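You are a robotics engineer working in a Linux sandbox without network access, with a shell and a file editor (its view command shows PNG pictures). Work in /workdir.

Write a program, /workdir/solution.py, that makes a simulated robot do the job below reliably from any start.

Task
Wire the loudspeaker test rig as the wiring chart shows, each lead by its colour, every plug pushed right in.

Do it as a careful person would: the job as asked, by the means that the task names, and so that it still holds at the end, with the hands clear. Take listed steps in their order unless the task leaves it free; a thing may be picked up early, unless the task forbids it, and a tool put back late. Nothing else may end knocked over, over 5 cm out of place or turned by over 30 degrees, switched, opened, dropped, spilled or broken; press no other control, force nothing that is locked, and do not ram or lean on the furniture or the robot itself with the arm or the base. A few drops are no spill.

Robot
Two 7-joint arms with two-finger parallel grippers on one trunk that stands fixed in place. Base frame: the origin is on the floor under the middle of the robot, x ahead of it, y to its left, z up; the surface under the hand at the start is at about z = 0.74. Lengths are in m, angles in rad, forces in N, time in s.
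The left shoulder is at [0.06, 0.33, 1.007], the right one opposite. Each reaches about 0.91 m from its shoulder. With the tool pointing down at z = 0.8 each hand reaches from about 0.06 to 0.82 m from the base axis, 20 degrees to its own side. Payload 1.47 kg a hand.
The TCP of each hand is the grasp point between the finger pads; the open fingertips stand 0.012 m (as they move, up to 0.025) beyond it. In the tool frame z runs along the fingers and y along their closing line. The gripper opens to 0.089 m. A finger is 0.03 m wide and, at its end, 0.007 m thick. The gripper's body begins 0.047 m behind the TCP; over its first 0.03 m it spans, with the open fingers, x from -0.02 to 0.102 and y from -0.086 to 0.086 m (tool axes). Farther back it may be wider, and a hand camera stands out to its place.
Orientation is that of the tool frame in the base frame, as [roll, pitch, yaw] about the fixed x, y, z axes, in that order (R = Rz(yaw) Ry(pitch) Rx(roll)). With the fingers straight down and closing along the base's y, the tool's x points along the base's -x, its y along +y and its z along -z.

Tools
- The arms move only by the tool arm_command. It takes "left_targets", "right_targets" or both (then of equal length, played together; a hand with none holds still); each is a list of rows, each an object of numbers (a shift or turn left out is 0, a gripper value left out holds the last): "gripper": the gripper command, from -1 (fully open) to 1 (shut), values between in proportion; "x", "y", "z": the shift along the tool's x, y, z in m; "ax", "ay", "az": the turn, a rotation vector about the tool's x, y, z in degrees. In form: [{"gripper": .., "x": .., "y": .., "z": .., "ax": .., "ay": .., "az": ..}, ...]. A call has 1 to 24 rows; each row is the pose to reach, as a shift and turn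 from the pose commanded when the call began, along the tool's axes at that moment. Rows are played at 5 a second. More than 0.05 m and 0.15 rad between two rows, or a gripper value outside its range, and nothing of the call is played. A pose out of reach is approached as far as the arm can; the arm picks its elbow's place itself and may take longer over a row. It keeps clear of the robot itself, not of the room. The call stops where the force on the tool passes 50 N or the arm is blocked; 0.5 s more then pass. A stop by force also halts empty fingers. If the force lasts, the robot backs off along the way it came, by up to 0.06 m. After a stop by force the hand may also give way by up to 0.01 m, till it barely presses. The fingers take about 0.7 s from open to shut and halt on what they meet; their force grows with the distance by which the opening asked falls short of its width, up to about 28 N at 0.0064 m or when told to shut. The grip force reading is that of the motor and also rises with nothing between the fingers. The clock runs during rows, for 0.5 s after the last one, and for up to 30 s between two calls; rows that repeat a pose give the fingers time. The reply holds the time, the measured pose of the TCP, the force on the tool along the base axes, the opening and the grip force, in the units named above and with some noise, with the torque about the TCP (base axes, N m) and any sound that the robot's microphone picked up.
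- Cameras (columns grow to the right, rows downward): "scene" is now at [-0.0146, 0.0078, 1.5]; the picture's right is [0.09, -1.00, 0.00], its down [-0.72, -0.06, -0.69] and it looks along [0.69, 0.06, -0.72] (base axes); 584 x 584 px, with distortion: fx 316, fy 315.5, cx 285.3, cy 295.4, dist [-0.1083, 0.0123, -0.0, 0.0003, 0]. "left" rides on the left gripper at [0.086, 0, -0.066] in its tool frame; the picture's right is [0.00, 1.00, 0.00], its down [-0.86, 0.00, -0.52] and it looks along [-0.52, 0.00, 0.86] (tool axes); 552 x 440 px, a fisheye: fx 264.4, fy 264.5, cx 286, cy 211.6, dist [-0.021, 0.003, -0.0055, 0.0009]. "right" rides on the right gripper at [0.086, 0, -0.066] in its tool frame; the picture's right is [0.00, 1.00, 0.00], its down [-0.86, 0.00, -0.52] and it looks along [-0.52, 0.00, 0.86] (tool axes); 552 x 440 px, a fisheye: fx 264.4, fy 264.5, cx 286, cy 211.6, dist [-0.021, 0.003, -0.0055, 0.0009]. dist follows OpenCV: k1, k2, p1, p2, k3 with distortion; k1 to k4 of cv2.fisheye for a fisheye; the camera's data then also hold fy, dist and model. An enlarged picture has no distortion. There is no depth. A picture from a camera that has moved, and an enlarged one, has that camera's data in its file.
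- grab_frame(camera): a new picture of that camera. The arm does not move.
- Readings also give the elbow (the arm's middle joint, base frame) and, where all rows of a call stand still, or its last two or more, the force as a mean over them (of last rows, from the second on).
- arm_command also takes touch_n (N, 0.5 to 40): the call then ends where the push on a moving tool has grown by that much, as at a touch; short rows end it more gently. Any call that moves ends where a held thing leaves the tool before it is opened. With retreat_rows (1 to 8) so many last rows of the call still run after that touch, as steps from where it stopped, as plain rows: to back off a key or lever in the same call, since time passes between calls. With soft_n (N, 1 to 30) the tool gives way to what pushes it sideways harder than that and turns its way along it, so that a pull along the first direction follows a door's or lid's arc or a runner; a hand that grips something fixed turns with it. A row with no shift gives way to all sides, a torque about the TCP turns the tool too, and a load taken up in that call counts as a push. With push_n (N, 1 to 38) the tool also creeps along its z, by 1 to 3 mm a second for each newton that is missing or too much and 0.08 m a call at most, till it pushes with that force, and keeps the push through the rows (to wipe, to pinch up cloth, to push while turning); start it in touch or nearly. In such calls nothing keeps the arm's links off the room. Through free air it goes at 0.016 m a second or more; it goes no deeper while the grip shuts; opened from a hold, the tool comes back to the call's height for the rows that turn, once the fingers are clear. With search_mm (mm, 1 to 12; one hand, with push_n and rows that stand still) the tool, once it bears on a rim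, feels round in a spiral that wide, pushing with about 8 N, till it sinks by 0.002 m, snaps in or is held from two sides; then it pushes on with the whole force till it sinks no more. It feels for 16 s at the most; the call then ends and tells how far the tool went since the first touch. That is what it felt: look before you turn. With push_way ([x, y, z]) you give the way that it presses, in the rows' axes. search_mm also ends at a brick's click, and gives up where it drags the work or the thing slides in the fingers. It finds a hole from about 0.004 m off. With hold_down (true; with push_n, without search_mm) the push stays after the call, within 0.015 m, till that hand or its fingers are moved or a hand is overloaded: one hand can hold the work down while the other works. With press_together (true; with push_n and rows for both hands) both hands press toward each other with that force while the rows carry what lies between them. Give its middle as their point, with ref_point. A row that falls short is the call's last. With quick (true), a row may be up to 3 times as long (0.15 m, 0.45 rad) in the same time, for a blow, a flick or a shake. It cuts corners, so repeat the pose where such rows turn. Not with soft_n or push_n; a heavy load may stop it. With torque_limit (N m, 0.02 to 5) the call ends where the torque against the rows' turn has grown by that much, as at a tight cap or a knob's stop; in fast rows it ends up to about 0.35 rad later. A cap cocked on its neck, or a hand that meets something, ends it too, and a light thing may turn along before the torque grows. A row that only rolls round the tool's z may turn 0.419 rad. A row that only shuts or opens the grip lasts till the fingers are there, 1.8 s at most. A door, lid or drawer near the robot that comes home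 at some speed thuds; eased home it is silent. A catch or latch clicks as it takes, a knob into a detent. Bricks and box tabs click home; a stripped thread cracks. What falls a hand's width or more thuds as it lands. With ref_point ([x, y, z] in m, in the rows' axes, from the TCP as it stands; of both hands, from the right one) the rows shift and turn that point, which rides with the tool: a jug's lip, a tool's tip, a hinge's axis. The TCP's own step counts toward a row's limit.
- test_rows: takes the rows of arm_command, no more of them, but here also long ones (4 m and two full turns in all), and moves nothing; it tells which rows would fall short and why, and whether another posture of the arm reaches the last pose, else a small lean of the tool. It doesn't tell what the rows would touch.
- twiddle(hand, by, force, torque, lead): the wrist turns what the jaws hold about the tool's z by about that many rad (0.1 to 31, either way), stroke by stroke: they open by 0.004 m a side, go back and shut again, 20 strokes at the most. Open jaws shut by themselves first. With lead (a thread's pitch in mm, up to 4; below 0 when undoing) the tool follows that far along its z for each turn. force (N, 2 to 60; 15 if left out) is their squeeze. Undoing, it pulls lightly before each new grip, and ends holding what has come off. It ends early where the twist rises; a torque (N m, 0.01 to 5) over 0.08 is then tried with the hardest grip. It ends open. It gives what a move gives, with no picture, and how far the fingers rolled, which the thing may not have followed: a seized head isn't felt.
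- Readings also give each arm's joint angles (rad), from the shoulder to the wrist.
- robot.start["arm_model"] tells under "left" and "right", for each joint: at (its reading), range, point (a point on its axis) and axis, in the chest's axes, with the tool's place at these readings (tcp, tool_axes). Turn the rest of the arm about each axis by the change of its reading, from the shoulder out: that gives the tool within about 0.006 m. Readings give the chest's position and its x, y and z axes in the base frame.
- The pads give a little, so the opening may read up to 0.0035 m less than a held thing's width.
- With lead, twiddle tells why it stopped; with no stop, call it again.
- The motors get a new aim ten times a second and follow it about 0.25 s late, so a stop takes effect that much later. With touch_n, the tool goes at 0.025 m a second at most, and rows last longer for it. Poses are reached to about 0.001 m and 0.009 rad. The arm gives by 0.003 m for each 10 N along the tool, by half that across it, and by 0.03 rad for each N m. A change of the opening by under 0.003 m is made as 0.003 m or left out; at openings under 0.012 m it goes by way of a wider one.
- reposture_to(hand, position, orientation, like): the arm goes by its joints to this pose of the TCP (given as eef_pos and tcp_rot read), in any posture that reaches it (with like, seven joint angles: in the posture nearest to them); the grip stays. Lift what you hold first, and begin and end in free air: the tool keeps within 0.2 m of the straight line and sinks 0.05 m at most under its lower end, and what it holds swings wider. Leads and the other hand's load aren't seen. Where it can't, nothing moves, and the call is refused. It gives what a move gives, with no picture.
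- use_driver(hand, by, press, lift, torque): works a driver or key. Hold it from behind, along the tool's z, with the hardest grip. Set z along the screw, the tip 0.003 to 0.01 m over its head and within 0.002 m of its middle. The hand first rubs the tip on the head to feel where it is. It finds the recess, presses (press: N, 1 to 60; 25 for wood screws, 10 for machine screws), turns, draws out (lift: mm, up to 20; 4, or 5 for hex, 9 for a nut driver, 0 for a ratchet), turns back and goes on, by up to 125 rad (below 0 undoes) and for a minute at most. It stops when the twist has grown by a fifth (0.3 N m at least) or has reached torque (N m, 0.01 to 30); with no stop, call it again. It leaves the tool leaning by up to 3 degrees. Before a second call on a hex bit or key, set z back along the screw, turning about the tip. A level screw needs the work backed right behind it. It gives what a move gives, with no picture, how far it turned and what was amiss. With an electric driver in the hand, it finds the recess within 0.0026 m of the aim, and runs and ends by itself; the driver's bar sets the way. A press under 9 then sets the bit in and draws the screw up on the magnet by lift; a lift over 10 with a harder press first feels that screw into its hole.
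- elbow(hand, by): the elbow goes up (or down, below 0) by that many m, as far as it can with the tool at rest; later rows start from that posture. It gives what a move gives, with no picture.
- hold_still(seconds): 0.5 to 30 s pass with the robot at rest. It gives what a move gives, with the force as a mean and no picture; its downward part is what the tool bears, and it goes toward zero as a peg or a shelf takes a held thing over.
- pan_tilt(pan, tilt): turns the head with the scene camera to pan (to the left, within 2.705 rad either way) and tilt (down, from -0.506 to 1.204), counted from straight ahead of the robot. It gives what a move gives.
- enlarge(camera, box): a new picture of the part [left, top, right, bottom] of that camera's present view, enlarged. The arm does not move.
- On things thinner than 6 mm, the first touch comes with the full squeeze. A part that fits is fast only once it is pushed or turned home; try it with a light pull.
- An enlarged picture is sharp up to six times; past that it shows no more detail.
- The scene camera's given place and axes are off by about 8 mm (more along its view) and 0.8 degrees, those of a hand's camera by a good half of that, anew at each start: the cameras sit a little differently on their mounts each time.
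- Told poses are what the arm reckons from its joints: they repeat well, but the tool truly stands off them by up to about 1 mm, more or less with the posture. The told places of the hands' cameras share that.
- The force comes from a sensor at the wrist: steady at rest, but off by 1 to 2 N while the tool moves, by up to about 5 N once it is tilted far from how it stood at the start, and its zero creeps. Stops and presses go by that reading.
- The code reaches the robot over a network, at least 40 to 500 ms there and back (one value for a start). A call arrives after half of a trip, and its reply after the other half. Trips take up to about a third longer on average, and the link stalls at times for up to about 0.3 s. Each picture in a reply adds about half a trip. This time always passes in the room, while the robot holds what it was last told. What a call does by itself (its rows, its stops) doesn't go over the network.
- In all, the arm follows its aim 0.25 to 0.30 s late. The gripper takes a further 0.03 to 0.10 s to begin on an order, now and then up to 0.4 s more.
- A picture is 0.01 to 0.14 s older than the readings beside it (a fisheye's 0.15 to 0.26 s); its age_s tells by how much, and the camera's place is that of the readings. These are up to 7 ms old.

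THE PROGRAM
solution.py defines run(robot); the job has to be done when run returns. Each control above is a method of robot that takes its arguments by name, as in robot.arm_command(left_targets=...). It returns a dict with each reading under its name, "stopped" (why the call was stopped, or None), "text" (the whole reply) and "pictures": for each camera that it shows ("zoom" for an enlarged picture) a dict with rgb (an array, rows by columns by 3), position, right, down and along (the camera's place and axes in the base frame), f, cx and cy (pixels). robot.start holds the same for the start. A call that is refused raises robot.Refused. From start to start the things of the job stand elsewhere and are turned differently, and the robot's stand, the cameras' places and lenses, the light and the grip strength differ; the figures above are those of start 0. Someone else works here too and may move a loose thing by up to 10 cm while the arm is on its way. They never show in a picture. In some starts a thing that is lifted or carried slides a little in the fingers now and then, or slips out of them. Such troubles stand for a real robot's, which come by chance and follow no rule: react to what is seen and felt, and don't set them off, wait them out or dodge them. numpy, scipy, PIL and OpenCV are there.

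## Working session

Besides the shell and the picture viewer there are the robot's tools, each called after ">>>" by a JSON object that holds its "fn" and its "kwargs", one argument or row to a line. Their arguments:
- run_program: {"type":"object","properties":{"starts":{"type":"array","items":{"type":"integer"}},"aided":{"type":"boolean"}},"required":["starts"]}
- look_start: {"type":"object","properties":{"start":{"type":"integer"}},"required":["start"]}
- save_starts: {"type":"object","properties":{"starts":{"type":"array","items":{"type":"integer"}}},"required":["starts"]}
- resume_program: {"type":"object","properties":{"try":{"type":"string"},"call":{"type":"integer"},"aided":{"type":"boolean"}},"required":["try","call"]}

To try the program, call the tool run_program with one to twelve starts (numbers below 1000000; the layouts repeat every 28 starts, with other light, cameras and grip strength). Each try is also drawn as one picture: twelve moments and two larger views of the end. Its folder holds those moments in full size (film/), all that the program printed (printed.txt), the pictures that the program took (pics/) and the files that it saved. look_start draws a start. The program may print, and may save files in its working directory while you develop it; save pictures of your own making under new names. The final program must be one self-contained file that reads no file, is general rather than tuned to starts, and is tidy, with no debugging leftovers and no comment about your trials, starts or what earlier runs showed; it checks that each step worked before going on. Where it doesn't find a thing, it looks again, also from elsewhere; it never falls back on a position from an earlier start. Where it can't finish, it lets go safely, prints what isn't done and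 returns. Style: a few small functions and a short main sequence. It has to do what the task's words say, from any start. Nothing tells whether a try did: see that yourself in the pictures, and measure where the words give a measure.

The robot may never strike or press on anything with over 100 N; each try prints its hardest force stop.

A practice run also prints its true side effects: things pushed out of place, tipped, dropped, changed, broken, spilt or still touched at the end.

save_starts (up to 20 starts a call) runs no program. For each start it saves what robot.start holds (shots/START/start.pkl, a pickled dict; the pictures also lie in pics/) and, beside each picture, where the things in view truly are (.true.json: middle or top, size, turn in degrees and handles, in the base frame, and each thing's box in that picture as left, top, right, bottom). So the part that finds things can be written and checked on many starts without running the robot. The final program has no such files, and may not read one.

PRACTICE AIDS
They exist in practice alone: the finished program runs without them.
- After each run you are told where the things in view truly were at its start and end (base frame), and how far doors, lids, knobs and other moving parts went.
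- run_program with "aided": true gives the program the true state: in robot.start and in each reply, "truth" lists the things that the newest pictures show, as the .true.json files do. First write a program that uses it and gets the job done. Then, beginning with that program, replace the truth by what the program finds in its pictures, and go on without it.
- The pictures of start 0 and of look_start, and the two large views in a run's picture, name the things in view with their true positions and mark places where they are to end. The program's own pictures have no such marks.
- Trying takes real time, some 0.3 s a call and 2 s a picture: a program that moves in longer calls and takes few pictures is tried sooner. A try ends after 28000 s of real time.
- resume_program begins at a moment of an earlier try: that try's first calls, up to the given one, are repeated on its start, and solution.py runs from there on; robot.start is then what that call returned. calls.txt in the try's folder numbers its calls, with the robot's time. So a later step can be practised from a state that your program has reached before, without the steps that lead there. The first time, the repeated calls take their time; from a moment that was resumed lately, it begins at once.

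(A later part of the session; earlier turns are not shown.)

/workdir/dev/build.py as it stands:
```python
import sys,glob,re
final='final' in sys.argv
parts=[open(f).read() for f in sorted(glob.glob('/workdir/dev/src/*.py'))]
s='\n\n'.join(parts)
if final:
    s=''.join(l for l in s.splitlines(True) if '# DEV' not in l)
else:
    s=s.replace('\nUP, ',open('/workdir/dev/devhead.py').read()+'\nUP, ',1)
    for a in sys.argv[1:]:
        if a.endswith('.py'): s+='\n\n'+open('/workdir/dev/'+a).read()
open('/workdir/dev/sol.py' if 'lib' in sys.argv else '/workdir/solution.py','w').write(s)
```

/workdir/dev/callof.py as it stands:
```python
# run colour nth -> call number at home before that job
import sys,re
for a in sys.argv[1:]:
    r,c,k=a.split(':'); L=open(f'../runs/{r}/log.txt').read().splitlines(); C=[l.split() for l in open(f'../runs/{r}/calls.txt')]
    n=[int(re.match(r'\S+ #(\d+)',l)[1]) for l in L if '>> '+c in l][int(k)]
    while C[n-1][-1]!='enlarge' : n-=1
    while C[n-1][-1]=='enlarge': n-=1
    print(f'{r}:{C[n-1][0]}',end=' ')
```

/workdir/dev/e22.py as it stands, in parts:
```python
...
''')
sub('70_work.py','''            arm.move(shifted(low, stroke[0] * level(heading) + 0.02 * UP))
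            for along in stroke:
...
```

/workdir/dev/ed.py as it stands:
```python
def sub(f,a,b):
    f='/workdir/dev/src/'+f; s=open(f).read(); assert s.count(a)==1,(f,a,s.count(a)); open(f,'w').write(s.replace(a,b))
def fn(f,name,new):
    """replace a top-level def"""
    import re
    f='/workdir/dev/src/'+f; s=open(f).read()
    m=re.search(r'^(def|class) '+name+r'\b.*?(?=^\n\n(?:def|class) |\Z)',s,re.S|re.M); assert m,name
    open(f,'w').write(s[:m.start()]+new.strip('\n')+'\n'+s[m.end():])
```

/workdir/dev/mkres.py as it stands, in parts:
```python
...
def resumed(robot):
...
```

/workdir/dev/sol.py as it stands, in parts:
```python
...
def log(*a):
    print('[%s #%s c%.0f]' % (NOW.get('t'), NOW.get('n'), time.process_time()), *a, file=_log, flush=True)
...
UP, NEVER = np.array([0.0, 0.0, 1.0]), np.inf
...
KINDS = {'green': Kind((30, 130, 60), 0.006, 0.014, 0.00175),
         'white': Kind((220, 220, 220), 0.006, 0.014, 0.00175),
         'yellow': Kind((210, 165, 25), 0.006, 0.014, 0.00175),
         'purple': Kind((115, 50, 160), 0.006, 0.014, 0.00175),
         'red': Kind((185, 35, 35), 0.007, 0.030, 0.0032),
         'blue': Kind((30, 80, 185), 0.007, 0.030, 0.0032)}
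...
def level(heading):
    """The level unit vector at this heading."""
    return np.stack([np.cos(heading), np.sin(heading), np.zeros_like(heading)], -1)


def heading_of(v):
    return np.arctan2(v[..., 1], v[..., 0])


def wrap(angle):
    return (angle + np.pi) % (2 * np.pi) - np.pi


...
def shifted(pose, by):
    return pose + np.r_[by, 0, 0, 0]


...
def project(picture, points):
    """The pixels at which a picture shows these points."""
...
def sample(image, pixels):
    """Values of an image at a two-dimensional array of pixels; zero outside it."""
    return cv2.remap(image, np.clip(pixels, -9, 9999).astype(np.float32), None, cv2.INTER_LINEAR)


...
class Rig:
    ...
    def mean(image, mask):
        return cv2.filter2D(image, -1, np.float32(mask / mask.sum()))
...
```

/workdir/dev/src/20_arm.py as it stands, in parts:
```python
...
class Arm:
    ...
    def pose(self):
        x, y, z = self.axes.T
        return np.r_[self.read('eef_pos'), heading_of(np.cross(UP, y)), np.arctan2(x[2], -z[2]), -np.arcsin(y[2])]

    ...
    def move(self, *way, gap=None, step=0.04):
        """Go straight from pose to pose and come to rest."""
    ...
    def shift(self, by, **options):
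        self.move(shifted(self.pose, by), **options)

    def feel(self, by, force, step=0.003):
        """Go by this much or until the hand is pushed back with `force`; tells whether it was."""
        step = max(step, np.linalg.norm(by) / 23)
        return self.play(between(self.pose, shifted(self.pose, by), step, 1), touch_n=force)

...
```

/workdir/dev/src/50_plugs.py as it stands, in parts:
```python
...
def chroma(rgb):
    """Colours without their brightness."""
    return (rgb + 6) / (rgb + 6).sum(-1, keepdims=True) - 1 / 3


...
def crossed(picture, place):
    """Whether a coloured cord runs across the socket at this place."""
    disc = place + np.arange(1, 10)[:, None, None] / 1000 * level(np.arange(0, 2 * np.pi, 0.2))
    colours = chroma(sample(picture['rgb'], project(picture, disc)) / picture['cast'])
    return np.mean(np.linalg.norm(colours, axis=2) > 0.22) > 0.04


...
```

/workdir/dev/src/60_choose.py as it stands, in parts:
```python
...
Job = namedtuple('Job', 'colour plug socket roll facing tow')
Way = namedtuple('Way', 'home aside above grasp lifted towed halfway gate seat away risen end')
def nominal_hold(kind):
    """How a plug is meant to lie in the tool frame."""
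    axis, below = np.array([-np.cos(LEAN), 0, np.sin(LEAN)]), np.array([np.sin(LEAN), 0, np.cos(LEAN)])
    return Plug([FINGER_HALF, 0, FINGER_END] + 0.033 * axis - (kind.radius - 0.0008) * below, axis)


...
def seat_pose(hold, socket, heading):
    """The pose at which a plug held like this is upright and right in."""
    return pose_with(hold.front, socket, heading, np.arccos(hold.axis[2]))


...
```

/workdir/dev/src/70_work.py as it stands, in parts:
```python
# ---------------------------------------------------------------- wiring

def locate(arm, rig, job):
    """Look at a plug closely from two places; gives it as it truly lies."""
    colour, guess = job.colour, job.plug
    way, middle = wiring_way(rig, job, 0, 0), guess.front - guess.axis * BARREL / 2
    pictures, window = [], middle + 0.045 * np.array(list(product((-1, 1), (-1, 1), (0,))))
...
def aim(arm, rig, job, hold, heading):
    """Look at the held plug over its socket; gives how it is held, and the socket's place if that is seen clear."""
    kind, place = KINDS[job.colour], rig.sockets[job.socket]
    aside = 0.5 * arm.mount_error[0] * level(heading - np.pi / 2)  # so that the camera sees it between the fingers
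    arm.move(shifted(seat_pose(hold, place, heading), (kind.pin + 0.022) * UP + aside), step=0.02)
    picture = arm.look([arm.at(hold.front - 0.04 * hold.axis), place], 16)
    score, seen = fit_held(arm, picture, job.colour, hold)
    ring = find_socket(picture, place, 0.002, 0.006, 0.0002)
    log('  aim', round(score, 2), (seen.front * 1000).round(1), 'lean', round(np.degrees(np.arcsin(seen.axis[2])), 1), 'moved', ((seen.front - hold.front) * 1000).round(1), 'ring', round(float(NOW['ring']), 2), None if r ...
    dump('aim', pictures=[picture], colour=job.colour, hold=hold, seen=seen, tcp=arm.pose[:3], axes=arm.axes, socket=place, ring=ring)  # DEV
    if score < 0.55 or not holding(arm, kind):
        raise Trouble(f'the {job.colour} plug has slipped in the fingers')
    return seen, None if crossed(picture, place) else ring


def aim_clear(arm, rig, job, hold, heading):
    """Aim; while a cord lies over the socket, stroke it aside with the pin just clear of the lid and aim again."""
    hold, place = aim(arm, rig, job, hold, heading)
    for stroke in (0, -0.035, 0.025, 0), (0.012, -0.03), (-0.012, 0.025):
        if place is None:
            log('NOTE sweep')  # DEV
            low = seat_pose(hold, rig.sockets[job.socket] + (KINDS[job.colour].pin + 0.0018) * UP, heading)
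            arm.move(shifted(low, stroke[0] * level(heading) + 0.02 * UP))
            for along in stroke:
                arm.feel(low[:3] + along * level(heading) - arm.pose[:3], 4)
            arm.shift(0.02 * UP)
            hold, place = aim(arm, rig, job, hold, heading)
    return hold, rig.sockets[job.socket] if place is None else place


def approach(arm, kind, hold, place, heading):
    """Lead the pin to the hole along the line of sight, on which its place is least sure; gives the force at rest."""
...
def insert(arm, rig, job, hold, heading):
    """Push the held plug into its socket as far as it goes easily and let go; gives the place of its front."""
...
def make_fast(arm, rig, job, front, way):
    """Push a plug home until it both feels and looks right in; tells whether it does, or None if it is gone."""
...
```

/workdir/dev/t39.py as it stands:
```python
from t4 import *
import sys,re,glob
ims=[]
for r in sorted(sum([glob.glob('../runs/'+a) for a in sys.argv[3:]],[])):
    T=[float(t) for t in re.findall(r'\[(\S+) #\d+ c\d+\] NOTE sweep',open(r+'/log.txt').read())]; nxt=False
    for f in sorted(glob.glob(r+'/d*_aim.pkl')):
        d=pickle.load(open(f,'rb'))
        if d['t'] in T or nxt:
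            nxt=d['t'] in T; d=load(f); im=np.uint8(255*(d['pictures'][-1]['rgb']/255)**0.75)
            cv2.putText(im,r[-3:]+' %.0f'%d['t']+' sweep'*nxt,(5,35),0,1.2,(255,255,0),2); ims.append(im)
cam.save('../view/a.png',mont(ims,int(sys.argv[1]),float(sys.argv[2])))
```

```bash
cd /workdir/dev; head -30 ../runs/058_start156/log.txt | cut -c1-220; python3 callof.py 058_start145:red:0; sed -n 205,225p ../runs/058_start145/calls.txt; cat ed.py
```

```text
[None #0 c5]   plan 0.01 0 of 7  {}
[7.8 #1 c5]    move right 15 off [-0.7  0.4  0. ] q [ 0.   -0.36 -0.47  1.9  -0.16  1.57 -2.37] elbow [-0.   -0.35  1.3 ] unforeseen 0.01 near 0.0
[7.8 #1 c5]   plan 107.71 0 of 4  {12: 102.1, 13: 2.9, 14: 1.1, 15: 0.5, 16: 0.9}
[9.3 #2 c5]    move left 3 off [-0.1  0.2  0.4] q [-0.72 -0.33  0.32  2.04  0.1   1.41  2.71] elbow [0.04 0.29 1.3 ] unforeseen 0.0 near 95.7
[9.3 #2 c5]   plan 1.1 0 of 1 swing {}
[14.3 #3 c5]    swing left off [-0.  -0.   0.1] q [-0.56  0.45  1.18  1.6  -0.43  1.37 -0.91] dq [ 0.02 -0.02 -0.04  0.    0.03 -0.01 -0.02] elbow [0.21 0.37 1.26]
[14.3 #3 c5]   plan 0.04 0 of 1  {}
[14.3 #6 c5] row 0.8739869854847786 [-0.004  0.018 -0.002  0.002]
[14.3 #6 c6] adjust [5, 6, 5] [ 0.  -3.1  6.6 -0.3  0.1  0.1] [0.2922 0.0106 0.7889 0.0071] [0.0609 0.1303 0.1857]
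[14.3 #6 c6]   plan 0.04 0 of 45  {}
[19.7 #7 c6]    move left 11 off [-0.9 -0.4  0. ] q [-0.59  0.52  1.46  2.18 -0.63  1.   -1.54] elbow [0.21 0.37 1.26] unforeseen 0.01 near 0.0
[19.7 #8 c7] adjust [5, 6, 5, 4] [-4.9  0.9  9.9 -4.2 -1.   1.9] [0.297  0.0174 0.788  0.0049] [0.0386 0.1214 0.1836]
[23.9 #9 c7]    move left 11 off [ 0.4  1.3 -1. ] q [-0.58  0.44  1.17  1.61 -0.4   1.36 -0.93] elbow [0.21 0.37 1.26] unforeseen 0.01 near 0.0
[23.9 #9 c7]   plan 0.27 0 of 45 swing {}
[25.9 #10 c7]    swing left off [-0.5336 -0.1313  0.1423] q [ 0.08  0.23  0.32  1.62 -0.07  1.3  -1.16] dq [ 0. -0. -0.  0.  0. -0. -0.] elbow [0.17 0.3  1.28]
[25.9 #10 c7]   plan 0.03 0 of 45  {}
[28.9 #11 c7]    move left 11 off [ 0.9 -0.4 -0.4] q [-0.16  0.27  0.34  2.4   1.5   1.09 -2.63] elbow [0.19 0.33 1.28] unforeseen 0.01 near 0.0
[28.9 #12 c8] adjust [5, 6, 5, 4, 5] [-3.8 -0.7 10.1 -4.1 -4.9  8.1] [ 0.2957  0.0181  0.787  -0.0024] [0.0472 0.1364 0.3252]
[33.4 #13 c8]    move left 11 off [ 0.8 -0.9  0.4] q [ 0.09  0.24  0.32  1.61 -0.08  1.31 -1.16] elbow [0.18 0.3  1.28] unforeseen 0.02 near 0.0
[33.4 #13 c8]   plan 0.14 0 of 45  {}
[36.5 #14 c8]    move left 11 off [ 0.5  0.7 -0.6] q [-0.34  0.75  0.56  1.78  1.1   0.96 -2.3 ] elbow [0.29 0.38 1.19] unforeseen 0.0 near 0.1
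[36.5 #15 c10] adjust [5, 6, 5, 4, 5, 3] [-3.6 -0.8  9.9 -4.5 -5.4  8.2] [ 0.2957  0.0182  0.787  -0.0029] [0.0653 0.1487 0.3616]
[41.2 #16 c10]    move left 11 off [-0.2 -0.1  0.5] q [ 0.09  0.22  0.32  1.63 -0.07  1.3  -1.16] elbow [0.17 0.3  1.28] unforeseen 0.01 near 0.0
[41.2 #16 c10]   plan 0.06 0 of 45  {}
[44.4 #17 c10]    move left 11 off [-0.5 -0.4 -0.9] q [ 0.41  0.82  0.13  1.11 -0.1   1.22  0.16] elbow [0.29 0.22 1.17] unforeseen 0.01 near 0.1
[44.4 #18 c11] adjust [5, 6, 5, 4, 5, 3, 4] [-3.7 -0.5 10.1 -4.4 -5.   7.5] [ 0.2958  0.0183  0.7871 -0.002 ] [0.1059 0.1968 0.5858]
[49.4 #19 c11]    move left 11 off [0.1 1.  0.1] q [ 0.08  0.23  0.32  1.62 -0.07  1.3  -1.16] elbow [0.17 0.31 1.28] unforeseen 0.01 near 0.0
[49.4 #19 c12] adjust [5, 6, 5, 4, 5, 3, 4] [-3.7 -0.5 10.1 -4.4 -5.   7.5] [ 0.2958  0.0183  0.7871 -0.0019] [0.1064 0.2047 0.6145]
[49.4 #20 c13]   plan 0.01 0 of 1  {}
[53.3 #21 c13]    move left 8 off [ 0.4 -0.5 -0.2] q [ 0.47  0.45  0.31  1.43 -0.7   1.87 -0.79] elbow [0.21 0.24 1.25] unforeseen 0.01 near 0.0
058_start145:207 205 311.5 s enlarge
206 314.8 s arm_command
207 316.3 s arm_command
208 316.4 s enlarge
209 316.4 s enlarge
210 316.6 s enlarge
211 325.3 s arm_command
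212 325.4 s enlarge
213 326.6 s arm_command
214 326.7 s enlarge
215 328.7 s arm_command
216 330.3 s arm_command
217 332.0 s arm_command
218 333.7 s arm_command
219 334.8 s arm_command
220 339.0 s arm_command
221 343.0 s arm_command
222 344.3 s arm_command
223 344.3 s enlarge
224 346.0 s arm_command
225 348.0 s arm_command
def sub(f,a,b):
    f='/workdir/dev/src/'+f; s=open(f).read(); assert s.count(a)==1,(f,a,s.count(a)); open(f,'w').write(s.replace(a,b))
def fn(f,name,new):
    """replace a top-level def"""
    import re
    f='/workdir/dev/src/'+f; s=open(f).read()
    m=re.search(r'^(def|class) '+name+r'\b.*?(?=^\n\n(?:def|class) |\Z)',s,re.S|re.M); assert m,name
    open(f,'w').write(s[:m.start()]+new.strip('\n')+'\n'+s[m.end():])
```

```bash
cd /workdir/dev; python3 - <<'E'
from ed import *
fn('70_work.py','aim_clear','''
def aim_clear(arm, rig, job, hold, heading):
    """Aim; while a cord lies over the socket, stroke it aside with the pin just clear of the lid and aim again."""
    hold, place = aim(arm, rig, job, hold, heading)
    for stroke in STROKES:
        if place is None:
            log('NOTE sweep')  # DEV
            low = seat_pose(hold, rig.sockets[job.socket] + (KINDS[job.colour].pin + 0.0018) * UP, heading)
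            points = np.array(stroke) / 1000 @ level(heading + np.array([0, np.pi / 2]))
            arm.move(shifted(low, points[0] + 0.02 * UP))
            for point in points:
                arm.feel(low[:3] + point - arm.pose[:3], 4)
            arm.move(shifted(arm.pose, 0.02 * UP))
            hold, place = aim(arm, rig, job, hold, heading)
    return hold, rig.sockets[job.socket] if place is None else place
''')
sub('70_work.py','''# ---------------------------------------------------------------- wiring
''','''# ---------------------------------------------------------------- wiring

# Ways for a pin over a socket to stroke a cord off it, in millimetres along and across the hand's heading.
STROKES = [[(0, 0), (-35, 0), (25, 0), (0, 0)], [(0, 0), (0, 14), (0, -14)], [(12, 0), (-30, 0)], [(-12, 0), (25, 0)]]

''')
E
python3 mkres.py 058_start145:207 n=2
```

```text
(no output)
```

>>> {"fn": "resume_program", "kwargs": {
  "try": "058_start145",
  "call": 207,
  "aided": true
}}

```text
start 145: the program ran to its end; ended at 459 s after 110 calls; force stops 0; side effects: none; picture: runs/060_start145/film.png
truly, at the start (base frame, m): green lead middle [0.608, 0.08, 0.743]; green plug middle [0.415, 0.077, 0.746], turned -92.0 degrees; green plug middle [0.801, 0.085, 0.746], turned 93.0 degrees; white lead middle [0.475, 0.107, 0.743]; white plug middle [0.283, 0.1, 0.746], turned -90.0 degrees; white plug middle [0.668, 0.115, 0.746], turned 92.0 degrees; red lead middle [0.584, 0.143, 0.743]; red plug middle [0.383, 0.144, 0.747], turned -94.0 degrees; red plug middle [0.785, 0.142, 0.747], turned 92.0 degrees; yellow lead middle [0.523, 0.175, 0.743]; yellow plug middle [0.33, 0.175, 0.746], turned 102.0 degrees; yellow plug middle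 [0.716, 0.175, 0.746], turned 95.0 degrees; blue lead middle [0.547, 0.205, 0.743]; blue plug middle [0.346, 0.205, 0.747], turned -94.0 degrees; blue plug middle [0.748, 0.205, 0.747], turned 93.0 degrees; purple lead middle [0.523, 0.235, 0.743]
truly, at the end (base frame, m): green lead middle [0.424, -0.068, 0.873]; green plug middle [0.33, -0.033, 0.798], turned -126.0 degrees; green plug middle [0.528, -0.033, 0.798], turned 55.0 degrees; white lead middle [0.356, -0.083, 0.866]; white plug middle [0.296, -0.033, 0.798], turned -119.0 degrees; white plug middle [0.395, -0.033, 0.798], turned 123.0 degrees; red lead middle [0.658, -0.041, 0.821]; red plug middle [0.63, -0.033, 0.79], turned -93.0 degrees; red plug middle [0.763, -0.033, 0.79], turned -31.0 degrees; yellow lead middle [0.523, 0.175, 0.743]; yellow plug middle [0.33, 0.175, 0.746], turned 109.0 degrees; yellow plug middle [0.716, 0.175, 0.746], turned 103.0 degrees; blue lead middle [0.547, 0.205, 0.743]; blue plug middle [0.346, 0.205, 0.747], turned -94.0 degrees; blue plug middle [0.748, 0.205, 0.747], turned 93.0 degrees; purple lead middle [0.523, 0.235, 0.743]
```

```bash
cd /workdir/dev; python3 sum.py '060*' | cut -c1-600; python3 t39.py 6 0.6 060_start145
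```

```text
== 060_start145

#3 red [81 177] s8 tow [-80 40 80]>[371 182] L0.72 h180 d0 H0 | a0.84 l12.0 r0.96 e3.3/20.8F SHT-0.1/34.6 S-0.8/0.67 T0.0
#53 red [385 183] s11 tow [0 0 100] L0.7 h55 d6 H15 | a0.79 l13.5 r0.96 e3.3/20.3F SHT-0.6/34.7 S-1.4/0.73 T0.0 #102 END [0, 1, 2, 5, 8, 11]Traceback (most recent call last):
  File "/workdir/dev/t39.py", line 11, in <module>
    cam.save('../view/a.png',mont(ims,int(sys.argv[1]),float(sys.argv[2])))
                             ~~~~^^^^^^^^^^^^^^^^^^^^^^^^^^^^^^^^^^^^^^^^^
  File "/workdir/dev/mont.py", line 3, in mont
    h=max(i.shape[0] for i in ims); w=max(i.shape[1] for i in ims)
ValueError: max() iterable argument is empty
```

View /workdir/view/a.png

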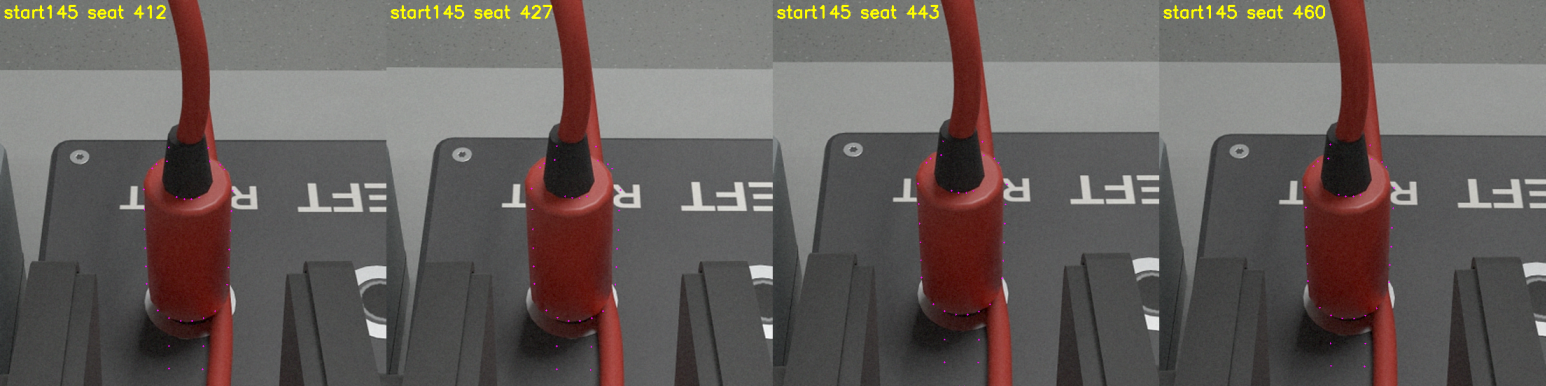

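```bash
cd /workdir/dev; cat > x_held.py <<'E'
HELD = {'colour': 'red', 'socket': 8}
def run(robot):
    robot, arm, rig, s = resumed(robot)
    job = Job(HELD['colour'], None, HELD['socket'], 0, 0, np.zeros(3)); kind = KINDS[job.colour]
    heading = arm.pose[3]
    front = insert(arm, rig, job, nominal_hold(kind), heading)
    seat = seat_pose(nominal_hold(kind), rig.sockets[job.socket], heading)
    way = Way(*[None] * 12)._replace(seat=seat, away=shifted(seat, -0.045 * level(heading) + 0.03 * UP))
    log('END', make_fast(arm, rig, job, front, way))
E
python3 mkres.py 058_start145:223 n=1 x_held.py
```

```text
(no output)
```

>>> {"fn": "resume_program", "kwargs": {
  "try": "058_start145",
  "call": 223,
  "aided": true
}}

```text
start 145: the program ran to its end; ended at 469 s after 102 calls; force stops 0; side effects: none; picture: runs/061_start145/film.png
truly, at the start (base frame, m): green lead middle [0.608, 0.08, 0.743]; green plug middle [0.415, 0.077, 0.746], turned -92.0 degrees; green plug middle [0.801, 0.085, 0.746], turned 93.0 degrees; white lead middle [0.475, 0.107, 0.743]; white plug middle [0.283, 0.1, 0.746], turned -90.0 degrees; white plug middle [0.668, 0.115, 0.746], turned 92.0 degrees; red lead middle [0.584, 0.143, 0.743]; red plug middle [0.383, 0.144, 0.747], turned -94.0 degrees; red plug middle [0.785, 0.142, 0.747], turned 92.0 degrees; yellow lead middle [0.523, 0.175, 0.743]; yellow plug middle [0.33, 0.175, 0.746], turned 102.0 degrees; yellow plug middle [0.716, 0.175, 0.746], turned 95.0 degrees; blue lead middle [0.547, 0.205, 0.743]; blue plug middle [0.346, 0.205, 0.747], turned -94.0 degrees; blue plug middle [0.748, 0.205, 0.747], turned 93.0 degrees; purple lead middle [0.523, 0.235, 0.743]
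truly, at the end (base frame, m): green lead middle [0.424, -0.068, 0.873]; green plug middle [0.33, -0.033, 0.798], turned -126.0 degrees; green plug middle [0.528, -0.033, 0.798], turned 55.0 degrees; white lead middle [0.356, -0.083, 0.866]; white plug middle [0.296, -0.033, 0.798], turned -119.0 degrees; white plug middle [0.395, -0.033, 0.798], turned 123.0 degrees; red lead middle [0.631, -0.008, 0.8]; red plug middle [0.63, -0.033, 0.793], turned -94.0 degrees; red plug middle [0.677, 0.144, 0.747], turned -40.0 degrees; yellow lead middle [0.523, 0.175, 0.743]; yellow plug middle [0.33, 0.175, 0.746], turned 111.0 degrees; yellow plug middle [0.716, 0.175, 0.746], turned 92.0 degrees; blue lead middle [0.547, 0.205, 0.743]; blue plug middle [0.346, 0.205, 0.747], turned -94.0 degrees; blue plug middle [0.748, 0.205, 0.747], turned 93.0 degrees; purple lead middle [0.523, 0.235, 0.743]
```

```bash
cd /workdir/dev; r=$(ls ../runs | tail -1); echo $r; grep -v ' \(move\|sight\|press\|eased\|lead\|swing\) ' ../runs/$r/log.txt | cut -c1-200;  python3 t39.py 6 0.6 $r
```

```text
061_start145
[345.4 #2 c1]   aim 0.83 [-18.3  -0.2  25.5] lean 12.1 moved [ 0.2 -0.2 -0.4] ring 0.51 None 0.014
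[345.4 #2 c1] NOTE sweep
[361.6 #10 c2]   aim 0.83 [-18.   -0.2  25.3] lean 11.8 moved [ 0.3  0.1 -0.2] ring 0.53 None 0.014
[361.6 #10 c2] NOTE sweep
[371.7 #17 c2]   aim 0.8 [-18.2  -0.1  25.3] lean 11.6 moved [-0.2  0.1 -0. ] ring 0.84 [-0.4 -0.8] 0.014
[371.7 #17 c2] NOTE sweep
[381.3 #23 c3]   aim 0.83 [-18.7   0.2  25.5] lean 11.7 moved [-0.5  0.3  0.2] ring 0.81 [-0.5 -0.4] 0.014
[381.3 #23 c3] NOTE sweep
[390.8 #29 c4]   aim 0.81 [-18.4   0.1  25.4] lean 11.7 moved [ 0.3 -0.2 -0.1] ring 0.43 None 0.014
[406.0 #43 c4]   enter touch 5.8 depth 19.2 False [-1.7  2.  11.7]
[409.2 #46 c4]    relief 3 0.0072 [-0.1 -0.1  0. ]
[420.5 #57 c4]   shoulder False 0.0072 2.5 [-2.1  1.7 34.4]
[423.0 #60 c4]   standing red 3.4 0.79
[423.0 #60 c4]   truth [3.0]
[426.0 #62 c4]    relief 3 0.0076 [-0.4  0.1  0.2]
[435.2 #71 c4]   shoulder False 0.0076 2.2 [-2.5  2.  36.1]
[438.1 #74 c4]   standing red 2.4 0.66
[438.1 #74 c4]   truth [3.0]
[441.1 #76 c4]    relief 3 0.0076 [0.1 0.  1.4]
[450.3 #85 c4]   shoulder False 0.0076 1.9 [-0.9  1.4 38.8]
[453.2 #88 c4]   standing red 2.2 0.71
[453.2 #88 c4]   truth [3.0]
[456.0 #90 c4]    relief 3 0.0076 [-0.8  0.1  0.9]
[465.2 #99 c4]   shoulder False 0.0076 2.0 [-2.1  1.4 39.5]
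[468.5 #102 c4]   standing red 3.4 0.79
[468.5 #102 c4]   truth [3.0]
[468.5 #102 c4] END False
```

View /workdir/view/a.png

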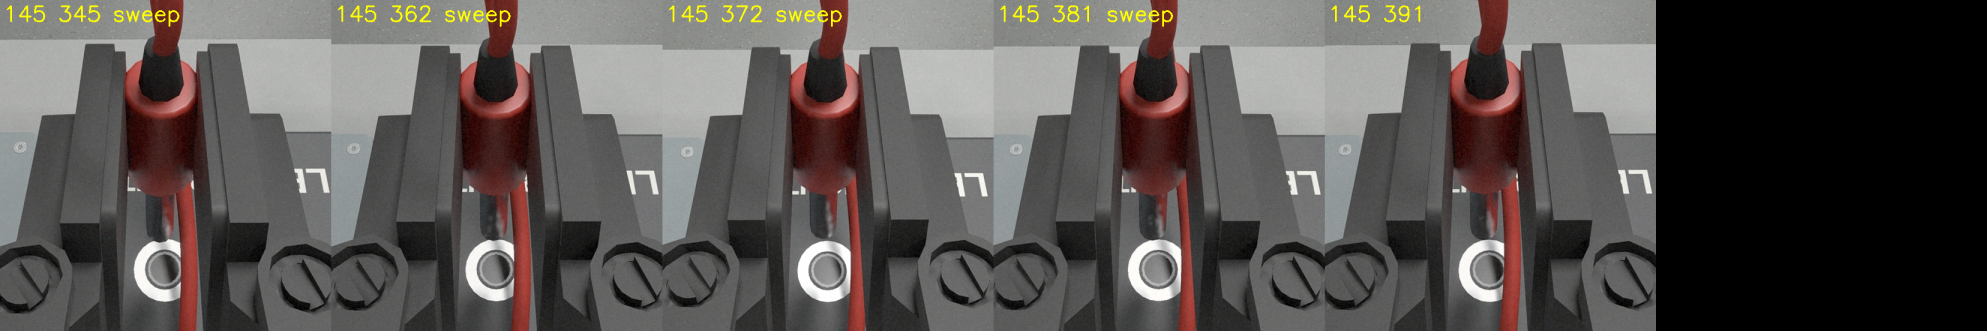

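```bash
cd /workdir/dev; python3 - <<'E'
from ed import *
fn('50_plugs.py','crossed','''
def crossing(picture, place):
    """The way across a coloured cord that lies over the socket at this place, away from its middle, or None."""
    disc = np.arange(1, 10)[:, None, None] / 1000 * level(np.arange(0, 2 * np.pi, 0.2))
    colours = chroma(sample(picture['rgb'], project(picture, place + disc)) / picture['cast'])
    covered = np.linalg.norm(colours, axis=2) > 0.22
    if covered.mean() < 0.04:
        return None
    across = np.r_[np.linalg.eigh(np.cov(disc[covered].T[:2]))[1][:, 0], 0]
    return across if across @ disc[covered].mean(0) > 0 else -across
''')
sub('70_work.py','''gives how it is held, and the socket's place if that is seen clear."""''','''gives how it is held, the socket's place and the way of a crossing cord."""''')
sub('70_work.py','''    return seen, None if crossed(picture, place) else ring
''','''    return seen, ring, crossing(picture, place)
''')
sub('70_work.py','''# Ways for a pin over a socket to stroke a cord off it, in millimetres along and across the hand's heading.
STROKES = [[(0, 0), (-35, 0), (25, 0), (0, 0)], [(0, 0), (0, 14), (0, -14)], [(12, 0), (-30, 0)], [(-12, 0), (25, 0)]]

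''','')
fn('70_work.py','aim_clear','''
def aim_clear(arm, rig, job, hold, heading):
    """Aim; while a cord lies over the socket, stroke it aside with the pin just clear of the lid and aim again."""
    hold, place, across = aim(arm, rig, job, hold, heading)
    for turned in np.pi, 0, np.pi / 2, -np.pi / 2:
        if place is None or across is not None:
            way = level(heading + turned) if across is None else across
            log('NOTE sweep', across is not None, round(np.degrees(wrap(heading_of(way) - heading))))  # DEV
            low = seat_pose(hold, rig.sockets[job.socket] + (KINDS[job.colour].pin + 0.0018) * UP, heading)
            arm.move(shifted(low, 0.02 * UP - 0.008 * way))
            for along in -0.008, 0.032:
                hit = arm.feel(low[:3] + along * way - arm.pose[:3], 4)
                log('   stroke', hit, ((arm.pose - low)[:3] @ np.array([way, UP]).T * 1000).round(1))  # DEV
            arm.shift(0.02 * UP)
            hold, place, across = aim(arm, rig, job, hold, heading)
    return hold, rig.sockets[job.socket] if place is None else place
''')
E
sed -i 's/ hit = arm.feel/ hit = arm.feel/' src/70_work.py; python3 mkres.py 058_start145:223 n=1 x_held.py
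```

```text
(no output)
```

>>> {"fn": "resume_program", "kwargs": {
  "try": "058_start145",
  "call": 223,
  "aided": true
}}

```text
start 145: the program ran to its end; ended at 463 s after 102 calls; force stops 0; side effects: none; picture: runs/062_start145/film.png
truly, at the start (base frame, m): green lead middle [0.608, 0.08, 0.743]; green plug middle [0.415, 0.077, 0.746], turned -92.0 degrees; green plug middle [0.801, 0.085, 0.746], turned 93.0 degrees; white lead middle [0.475, 0.107, 0.743]; white plug middle [0.283, 0.1, 0.746], turned -90.0 degrees; white plug middle [0.668, 0.115, 0.746], turned 92.0 degrees; red lead middle [0.584, 0.143, 0.743]; red plug middle [0.383, 0.144, 0.747], turned -94.0 degrees; red plug middle [0.785, 0.142, 0.747], turned 92.0 degrees; yellow lead middle [0.523, 0.175, 0.743]; yellow plug middle [0.33, 0.175, 0.746], turned 102.0 degrees; yellow plug middle [0.716, 0.175, 0.746], turned 95.0 degrees; blue lead middle [0.547, 0.205, 0.743]; blue plug middle [0.346, 0.205, 0.747], turned -94.0 degrees; blue plug middle [0.748, 0.205, 0.747], turned 93.0 degrees; purple lead middle [0.523, 0.235, 0.743]
truly, at the end (base frame, m): green lead middle [0.424, -0.068, 0.873]; green plug middle [0.33, -0.033, 0.798], turned -126.0 degrees; green plug middle [0.528, -0.033, 0.798], turned 55.0 degrees; white lead middle [0.356, -0.083, 0.866]; white plug middle [0.296, -0.033, 0.798], turned -119.0 degrees; white plug middle [0.395, -0.033, 0.798], turned 123.0 degrees; red lead middle [0.632, -0.006, 0.799]; red plug middle [0.63, -0.033, 0.793], turned -94.0 degrees; yellow lead middle [0.523, 0.176, 0.743]; yellow plug middle [0.33, 0.175, 0.746], turned -92.0 degrees; blue lead middle [0.547, 0.205, 0.743]; blue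 plug middle [0.346, 0.205, 0.747], turned -94.0 degrees; purple lead middle [0.523, 0.235, 0.743]; purple plug middle [0.33, 0.235, 0.746], turned 102.0 degrees; fan box middle [0.875, 0.07, 0.752], turned 90.0 degrees; charger box middle [0.875, -0.052, 0.758], turned 88.0 degrees
```

```bash
cd /workdir/dev; r=$(ls ../runs | tail -1); echo $r; grep -v ' \(move\|sight\|press\|eased\|lead\|swing\) ' ../runs/$r/log.txt | cut -c1-200;  python3 t39.py 6 0.6 $r
```

```text
062_start145
[345.4 #2 c1]   aim 0.82 [-18.7   0.1  25.5] lean 11.9 moved [-0.2  0.1 -0.4] ring 0.51 None 0.014
[345.4 #2 c1] NOTE sweep True -92
[349.1 #4 c1]    stroke False [-8.   0.2]
[352.5 #5 c1]    stroke False [31.4  0.2]
[354.8 #8 c1]   aim 0.84 [-17.7  -0.1  25.3] lean 12.0 moved [ 1.  -0.2 -0.2] ring 0.53 None 0.014
[354.8 #8 c1] NOTE sweep True -91
[358.5 #10 c1]    stroke False [-8.   0.4]
[361.9 #11 c1]    stroke False [31.9 -0.1]
[364.1 #14 c2]   aim 0.83 [-18.3   0.1  25.5] lean 12.0 moved [-0.5  0.2  0.1] ring 0.56 [-0.5 -0.8] 0.014
[364.1 #14 c2] NOTE sweep True -91
[367.9 #16 c2]    stroke False [-7.6  0.3]
[371.4 #17 c2]    stroke False [32.2  0.1]
[373.6 #20 c3]   aim 0.83 [-18.7  -0.   25.4] lean 11.7 moved [-0.4 -0.1 -0. ] ring 0.53 None 0.014
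[373.6 #20 c3] NOTE sweep True -90
[377.3 #22 c3]    stroke False [-7.6 -0.3]
[380.8 #23 c3]    stroke False [31.8  0.8]
[383.0 #26 c3]   aim 0.83 [-18.5  -0.2  25.4] lean 11.6 moved [ 0.2 -0.2 -0. ] ring 0.56 [-0.4 -0.7] 0.014
[398.2 #40 c3]   enter touch 4.8 depth 19.7 False [-1.7  2.1 12.5]
[401.5 #43 c3]    relief 3 0.0068 [0.  0.2 0. ]
[412.8 #54 c3]   shoulder False 0.0068 2.0 [-1.4  1.5 32.5]
[415.2 #57 c3]   standing red 2.4 0.74
[415.2 #57 c3]   truth [3.0]
[418.0 #59 c3]    relief 3 0.0072 [-0.4  0.1 -0.1]
[427.2 #68 c4]   shoulder False 0.0072 1.8 [-2.4  1.7 36.7]
[430.1 #71 c4]   standing red 1.6 0.59
[430.1 #71 c4]   truth [3.0]
[433.9 #74 c4]    relief 3 0.0076 [ 0.2 -0.1  2.5]
[444.2 #84 c4]   shoulder False 0.0076 1.8 [ 0.2 -0.2 38.5]
[447.1 #87 c4]   standing red 2.0 0.54
[447.1 #87 c4]   truth [3.0]
[449.9 #89 c4]    relief 3 0.0076 [ 0.  -0.2  0.3]
[460.1 #99 c4]   shoulder False 0.0076 1.5 [-1.7  1.6 39.9]
[463.0 #102 c4]   standing red 2.6 0.52
[463.0 #102 c4]   truth [3.0]
[463.0 #102 c4] END False
```

View /workdir/view/a.png

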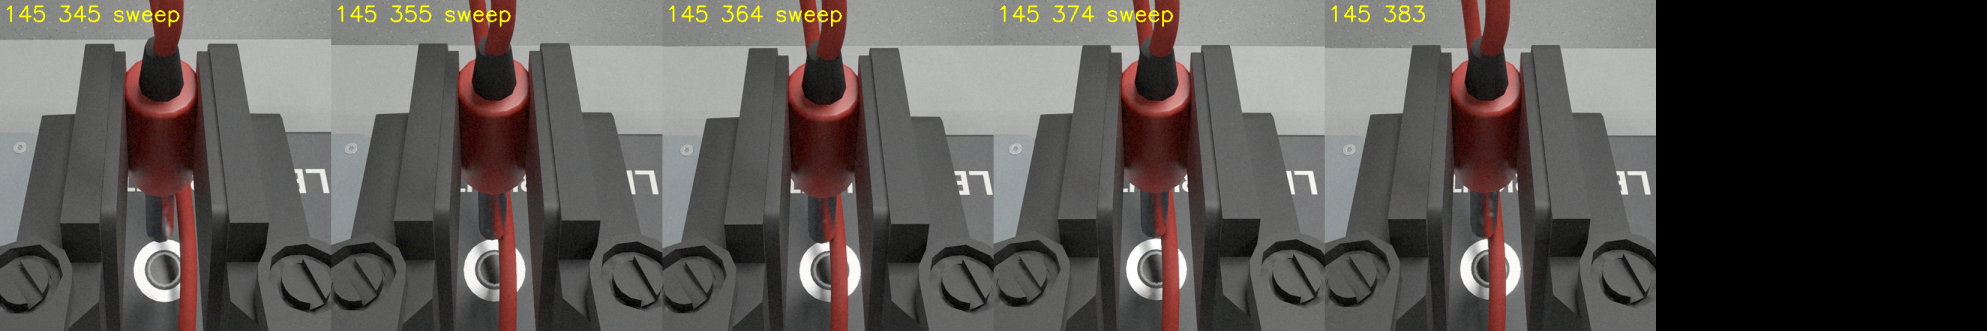

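```bash
cd /workdir/dev; cat > x_man.py <<'E'
def run(robot):
    robot, arm, rig, s = resumed(robot)
    job = Job('red', None, 8, 0, 0, np.zeros(3)); kind = KINDS[job.colour]
    heading = arm.pose[3]
    hold, place, across = aim(arm, rig, job, nominal_hold(kind), heading); log('NOTE sweep')
    way = level(heading - np.pi / 2)
    low = seat_pose(hold, rig.sockets[job.socket] + (kind.pin + 0.0018) * UP, heading)
    for man in MANS:
        for p in man:
            if p[0] == 't':
                arm.move(seat_pose(hold, rig.sockets[job.socket] + (kind.pin + 0.022) * UP, heading + p[1]))
            elif p[0] == 'm':
                arm.move(shifted(low, p[1] / 1000 * way + p[2] / 1000 * UP))
            else:
                arm.feel(low[:3] + p[1] / 1000 * way - arm.pose[:3], 4)
        hold, place, across = aim(arm, rig, job, hold, heading); log('NOTE sweep', across)
MANS = [[('m', -35, 20), ('f', -35), ('f', 8), ('m', 8, 20)]] * 2 + [[('t', 0.6)], [('t', -0.6)], [('m', 0, 90), ('m', 50, 90), ('m', 50, 20), ('f', 50), ('f', -8), ('m', -8, 20)]]
E
python3 mkres.py 058_start145:223 n=1 x_man.py
```

```text
(no output)
```

>>> {"fn": "resume_program", "kwargs": {
  "try": "058_start145",
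  "call": 223,
  "aided": true
}}

```text
start 145: the program ran to its end; ended at 386 s after 28 calls; force stops 0; side effects: rig red lead a is still touched; picture: runs/063_start145/film.png
truly, at the start (base frame, m): green lead middle [0.608, 0.08, 0.743]; green plug middle [0.415, 0.077, 0.746], turned -92.0 degrees; green plug middle [0.801, 0.085, 0.746], turned 93.0 degrees; white lead middle [0.475, 0.107, 0.743]; white plug middle [0.283, 0.1, 0.746], turned -90.0 degrees; white plug middle [0.668, 0.115, 0.746], turned 92.0 degrees; red lead middle [0.584, 0.143, 0.743]; red plug middle [0.383, 0.144, 0.747], turned -94.0 degrees; red plug middle [0.785, 0.142, 0.747], turned 92.0 degrees; yellow lead middle [0.523, 0.175, 0.743]; yellow plug middle [0.33, 0.175, 0.746], turned 102.0 degrees; yellow plug middle [0.716, 0.175, 0.746], turned 95.0 degrees; blue lead middle [0.547, 0.205, 0.743]; blue plug middle [0.346, 0.205, 0.747], turned -94.0 degrees; blue plug middle [0.748, 0.205, 0.747], turned 93.0 degrees; purple lead middle [0.523, 0.235, 0.743]
truly, at the end (base frame, m): green lead middle [0.424, -0.068, 0.873]; green plug middle [0.33, -0.033, 0.798], turned -126.0 degrees; green plug middle [0.528, -0.033, 0.798], turned 55.0 degrees; white lead middle [0.356, -0.083, 0.866]; white plug middle [0.296, -0.033, 0.798], turned -119.0 degrees; white plug middle [0.395, -0.033, 0.798], turned 123.0 degrees; red lead middle [0.655, -0.033, 0.809]; red plug middle [0.631, -0.033, 0.841], turned -92.0 degrees; red plug middle [0.674, 0.116, 0.747], turned -1.0 degrees; yellow lead middle [0.523, 0.176, 0.743]; yellow plug middle [0.33, 0.175, 0.746], turned -93.0 degrees; blue lead middle [0.547, 0.205, 0.743]; blue plug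 middle [0.346, 0.205, 0.747], turned -94.0 degrees; purple lead middle [0.523, 0.235, 0.743]; purple plug middle [0.33, 0.235, 0.746], turned 102.0 degrees; purple plug middle [0.716, 0.235, 0.746], turned 95.0 degrees
```

```bash
cd /workdir/dev; r=$(ls ../runs | tail -1); echo $r; grep -v ' \(move\|sight\|press\|eased\|lead\|swing\) ' ../runs/$r/log.txt | cut -c1-200;  python3 t39.py 6 0.55 $r
```

```text
063_start145
[345.4 #2 c1]   aim 0.82 [-18.7   0.1  25.5] lean 11.9 moved [-0.2  0.1 -0.4] ring 0.51 None 0.014
[345.4 #2 c1] NOTE sweep
[354.8 #8 c1]   aim 0.81 [-18.5   0.1  25.4] lean 11.7 moved [ 0.2 -0.1 -0.1] ring 0.55 None 0.014
[354.8 #8 c1] NOTE sweep [-0.9982  0.0605  0.    ]
[364.1 #14 c2]   aim 0.82 [-19.1  -0.3  25.5] lean 11.5 moved [-0.5 -0.3  0. ] ring 0.57 [0. 0.] 0.014
[364.1 #14 c2] NOTE sweep [-0.9984  0.0562  0.    ]
[368.4 #17 c2]   aim 0.84 [-18.5  -0.   25.4] lean 11.7 moved [ 0.6  0.2 -0.1] ring 0.9 [-0.5 -0.7] 0.014
[368.4 #17 c2] NOTE sweep [ 0.998   0.0627 -0.    ]
[370.6 #18 c3]    ! arm_command {'left hand out of reach, approached as far as the arm can': 'row 5 (row 5: the arm is stretched; short by 0.002 m and 0.087 rad)'}
[372.5 #20 c3]   aim 0.81 [-17.8  -0.   25.4] lean 12.2 moved [0.6 0.  0.1] ring 0.17 None 0.014
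[372.5 #20 c3] NOTE sweep [ 0.9959 -0.091  -0.    ]
[385.6 #28 c4]   aim 0.87 [-18.2  -0.2  25.4] lean 11.8 moved [-0.3 -0.2 -0. ] ring 0.93 [-0.  -0.7] 0.014
[385.6 #28 c4] NOTE sweep None
```

View /workdir/view/a.png

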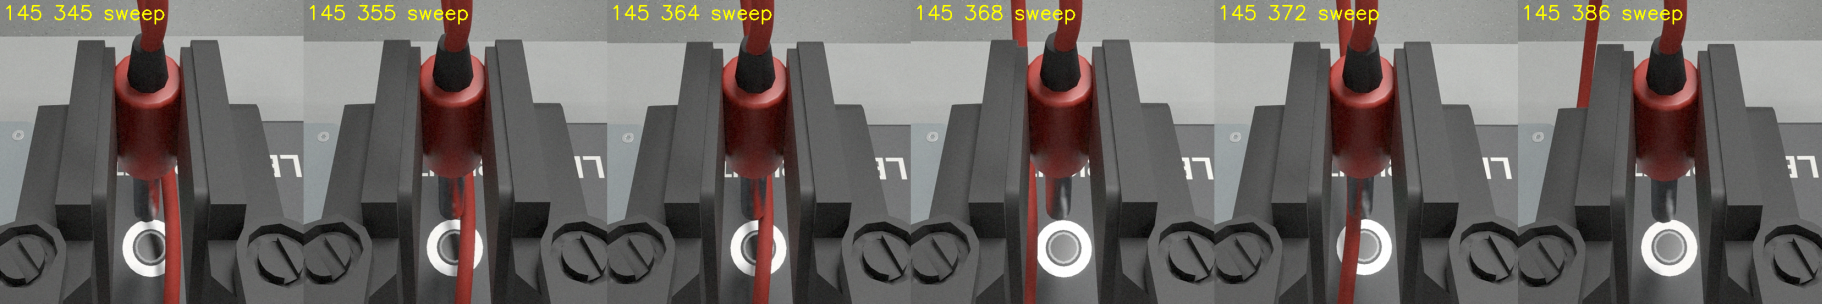

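```bash
cd /workdir/dev; sed -i '$d' x_man.py; cp x_man.py x_man0.py; echo "MANS = [[('m', 0, 100), ('m', 50, 100)]] * 2" >> x_man.py; python3 mkres.py 058_start145:223 n=1 x_man.py
```

```text
(no output)
```

>>> {"fn": "resume_program", "kwargs": {
  "try": "058_start145",
  "call": 223
}}

```text
start 145: the program ran to its end; ended at 356 s after 10 calls; force stops 0; side effects: rig red lead a is still touched; picture: runs/064_start145/film.png
truly, at the start (base frame, m): green lead middle [0.608, 0.08, 0.743]; green plug middle [0.415, 0.077, 0.746], turned -92.0 degrees; green plug middle [0.801, 0.085, 0.746], turned 93.0 degrees; white lead middle [0.475, 0.107, 0.743]; white plug middle [0.283, 0.1, 0.746], turned -90.0 degrees; white plug middle [0.668, 0.115, 0.746], turned 92.0 degrees; red lead middle [0.584, 0.143, 0.743]; red plug middle [0.383, 0.144, 0.747], turned -94.0 degrees; red plug middle [0.785, 0.142, 0.747], turned 92.0 degrees; yellow lead middle [0.523, 0.175, 0.743]; yellow plug middle [0.33, 0.175, 0.746], turned 102.0 degrees; yellow plug middle [0.716, 0.175, 0.746], turned 95.0 degrees; blue lead middle [0.547, 0.205, 0.743]; blue plug middle [0.346, 0.205, 0.747], turned -94.0 degrees; blue plug middle [0.748, 0.205, 0.747], turned 93.0 degrees; purple lead middle [0.523, 0.235, 0.743]
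truly, at the end (base frame, m): green lead middle [0.424, -0.068, 0.873]; green plug middle [0.33, -0.033, 0.798], turned -126.0 degrees; green plug middle [0.528, -0.033, 0.798], turned 55.0 degrees; white lead middle [0.356, -0.083, 0.866]; white plug middle [0.296, -0.033, 0.798], turned -119.0 degrees; white plug middle [0.395, -0.033, 0.798], turned 123.0 degrees; red lead middle [0.655, -0.042, 0.81]; red plug middle [0.631, -0.033, 0.842], turned -92.0 degrees; red plug middle [0.676, 0.101, 0.747], turned -4.0 degrees; yellow lead middle [0.523, 0.175, 0.743]; yellow plug middle [0.33, 0.175, 0.746], turned 176.0 degrees; blue lead middle [0.547, 0.205, 0.743]; blue plug middle [0.346, 0.205, 0.747], turned -94.0 degrees; purple lead middle [0.523, 0.235, 0.743]; purple plug middle [0.33, 0.235, 0.746], turned 102.0 degrees; charger box middle [0.875, -0.052, 0.758], turned 88.0 degrees
```

```bash
cd /workdir/dev; cp x_man0.py x_man.py; echo "MANS = [[('m', 0, 100), ('m', -50, 100)]] * 2" >> x_man.py; python3 mkres.py 058_start145:223 n=1 x_man.py
```

```text
(no output)
```

>>> {"fn": "resume_program", "kwargs": {
  "try": "058_start145",
  "call": 223
}}

```text
start 145: the program ran to its end; ended at 355 s after 10 calls; force stops 0; side effects: rig red lead a is still touched; picture: runs/065_start145/film.png
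truly, at the start (base frame, m): green lead middle [0.608, 0.08, 0.743]; green plug middle [0.415, 0.077, 0.746], turned -92.0 degrees; green plug middle [0.801, 0.085, 0.746], turned 93.0 degrees; white lead middle [0.475, 0.107, 0.743]; white plug middle [0.283, 0.1, 0.746], turned -90.0 degrees; white plug middle [0.668, 0.115, 0.746], turned 92.0 degrees; red lead middle [0.584, 0.143, 0.743]; red plug middle [0.383, 0.144, 0.747], turned -94.0 degrees; red plug middle [0.785, 0.142, 0.747], turned 92.0 degrees; yellow lead middle [0.523, 0.175, 0.743]; yellow plug middle [0.33, 0.175, 0.746], turned 102.0 degrees; yellow plug middle [0.716, 0.175, 0.746], turned 95.0 degrees; blue lead middle [0.547, 0.205, 0.743]; blue plug middle [0.346, 0.205, 0.747], turned -94.0 degrees; blue plug middle [0.748, 0.205, 0.747], turned 93.0 degrees; purple lead middle [0.523, 0.235, 0.743]
truly, at the end (base frame, m): green lead middle [0.424, -0.068, 0.873]; green plug middle [0.33, -0.033, 0.798], turned -126.0 degrees; green plug middle [0.528, -0.033, 0.798], turned 55.0 degrees; white lead middle [0.356, -0.083, 0.866]; white plug middle [0.296, -0.033, 0.798], turned -119.0 degrees; white plug middle [0.395, -0.033, 0.798], turned 123.0 degrees; red lead middle [0.654, -0.04, 0.81]; red plug middle [0.631, -0.033, 0.842], turned -93.0 degrees; red plug middle [0.671, 0.105, 0.747], turned -2.0 degrees; yellow lead middle [0.523, 0.175, 0.743]; yellow plug middle [0.33, 0.175, 0.746], turned 176.0 degrees; blue lead middle [0.547, 0.205, 0.743]; blue plug middle [0.346, 0.205, 0.747], turned -94.0 degrees; purple lead middle [0.523, 0.235, 0.743]; purple plug middle [0.33, 0.235, 0.746], turned 102.0 degrees; purple plug middle [0.716, 0.235, 0.746], turned 95.0 degrees
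```

```bash
cd /workdir/dev; r=$(ls ../runs | tail -2); echo $r; for k in $r; do grep -v ' \(move\|sight\|press\|eased\|lead\|swing\) ' ../runs/$k/log.txt | cut -c1-200; done;  python3 t39.py 6 0.55 $r
```

```text
064_start145 065_start145
[345.4 #2 c1]   aim 0.82 [-18.7   0.1  25.5] lean 11.9 moved [-0.2  0.1 -0.4] ring 0.51 None 0.014
[345.4 #2 c1] NOTE sweep
[350.4 #6 c2]   aim 0.86 [-18.3   0.   25.4] lean 11.9 moved [ 0.4 -0.1 -0.1] ring 0.92 [-0.4 -0.7] 0.014
[350.4 #6 c2] NOTE sweep None
[355.5 #10 c2]   aim 0.86 [-18.5  -0.2  25.4] lean 11.8 moved [-0.2 -0.2  0. ] ring 0.94 [-0.8 -0.6] 0.014
[355.5 #10 c2] NOTE sweep None
[345.4 #2 c1]   aim 0.82 [-18.7   0.1  25.5] lean 11.9 moved [-0.2  0.1 -0.4] ring 0.51 None 0.014
[345.4 #2 c1] NOTE sweep
[350.4 #6 c1]   aim 0.86 [-18.2   0.1  25.4] lean 11.9 moved [ 0.5 -0.  -0.1] ring 0.92 [-0.7 -0.7] 0.014
[350.4 #6 c1] NOTE sweep None
[355.3 #10 c2]   aim 0.87 [-18.3  -0.3  25.4] lean 11.9 moved [-0.  -0.4 -0. ] ring 0.93 [ 0. -1.] 0.014
[355.3 #10 c2] NOTE sweep None
```

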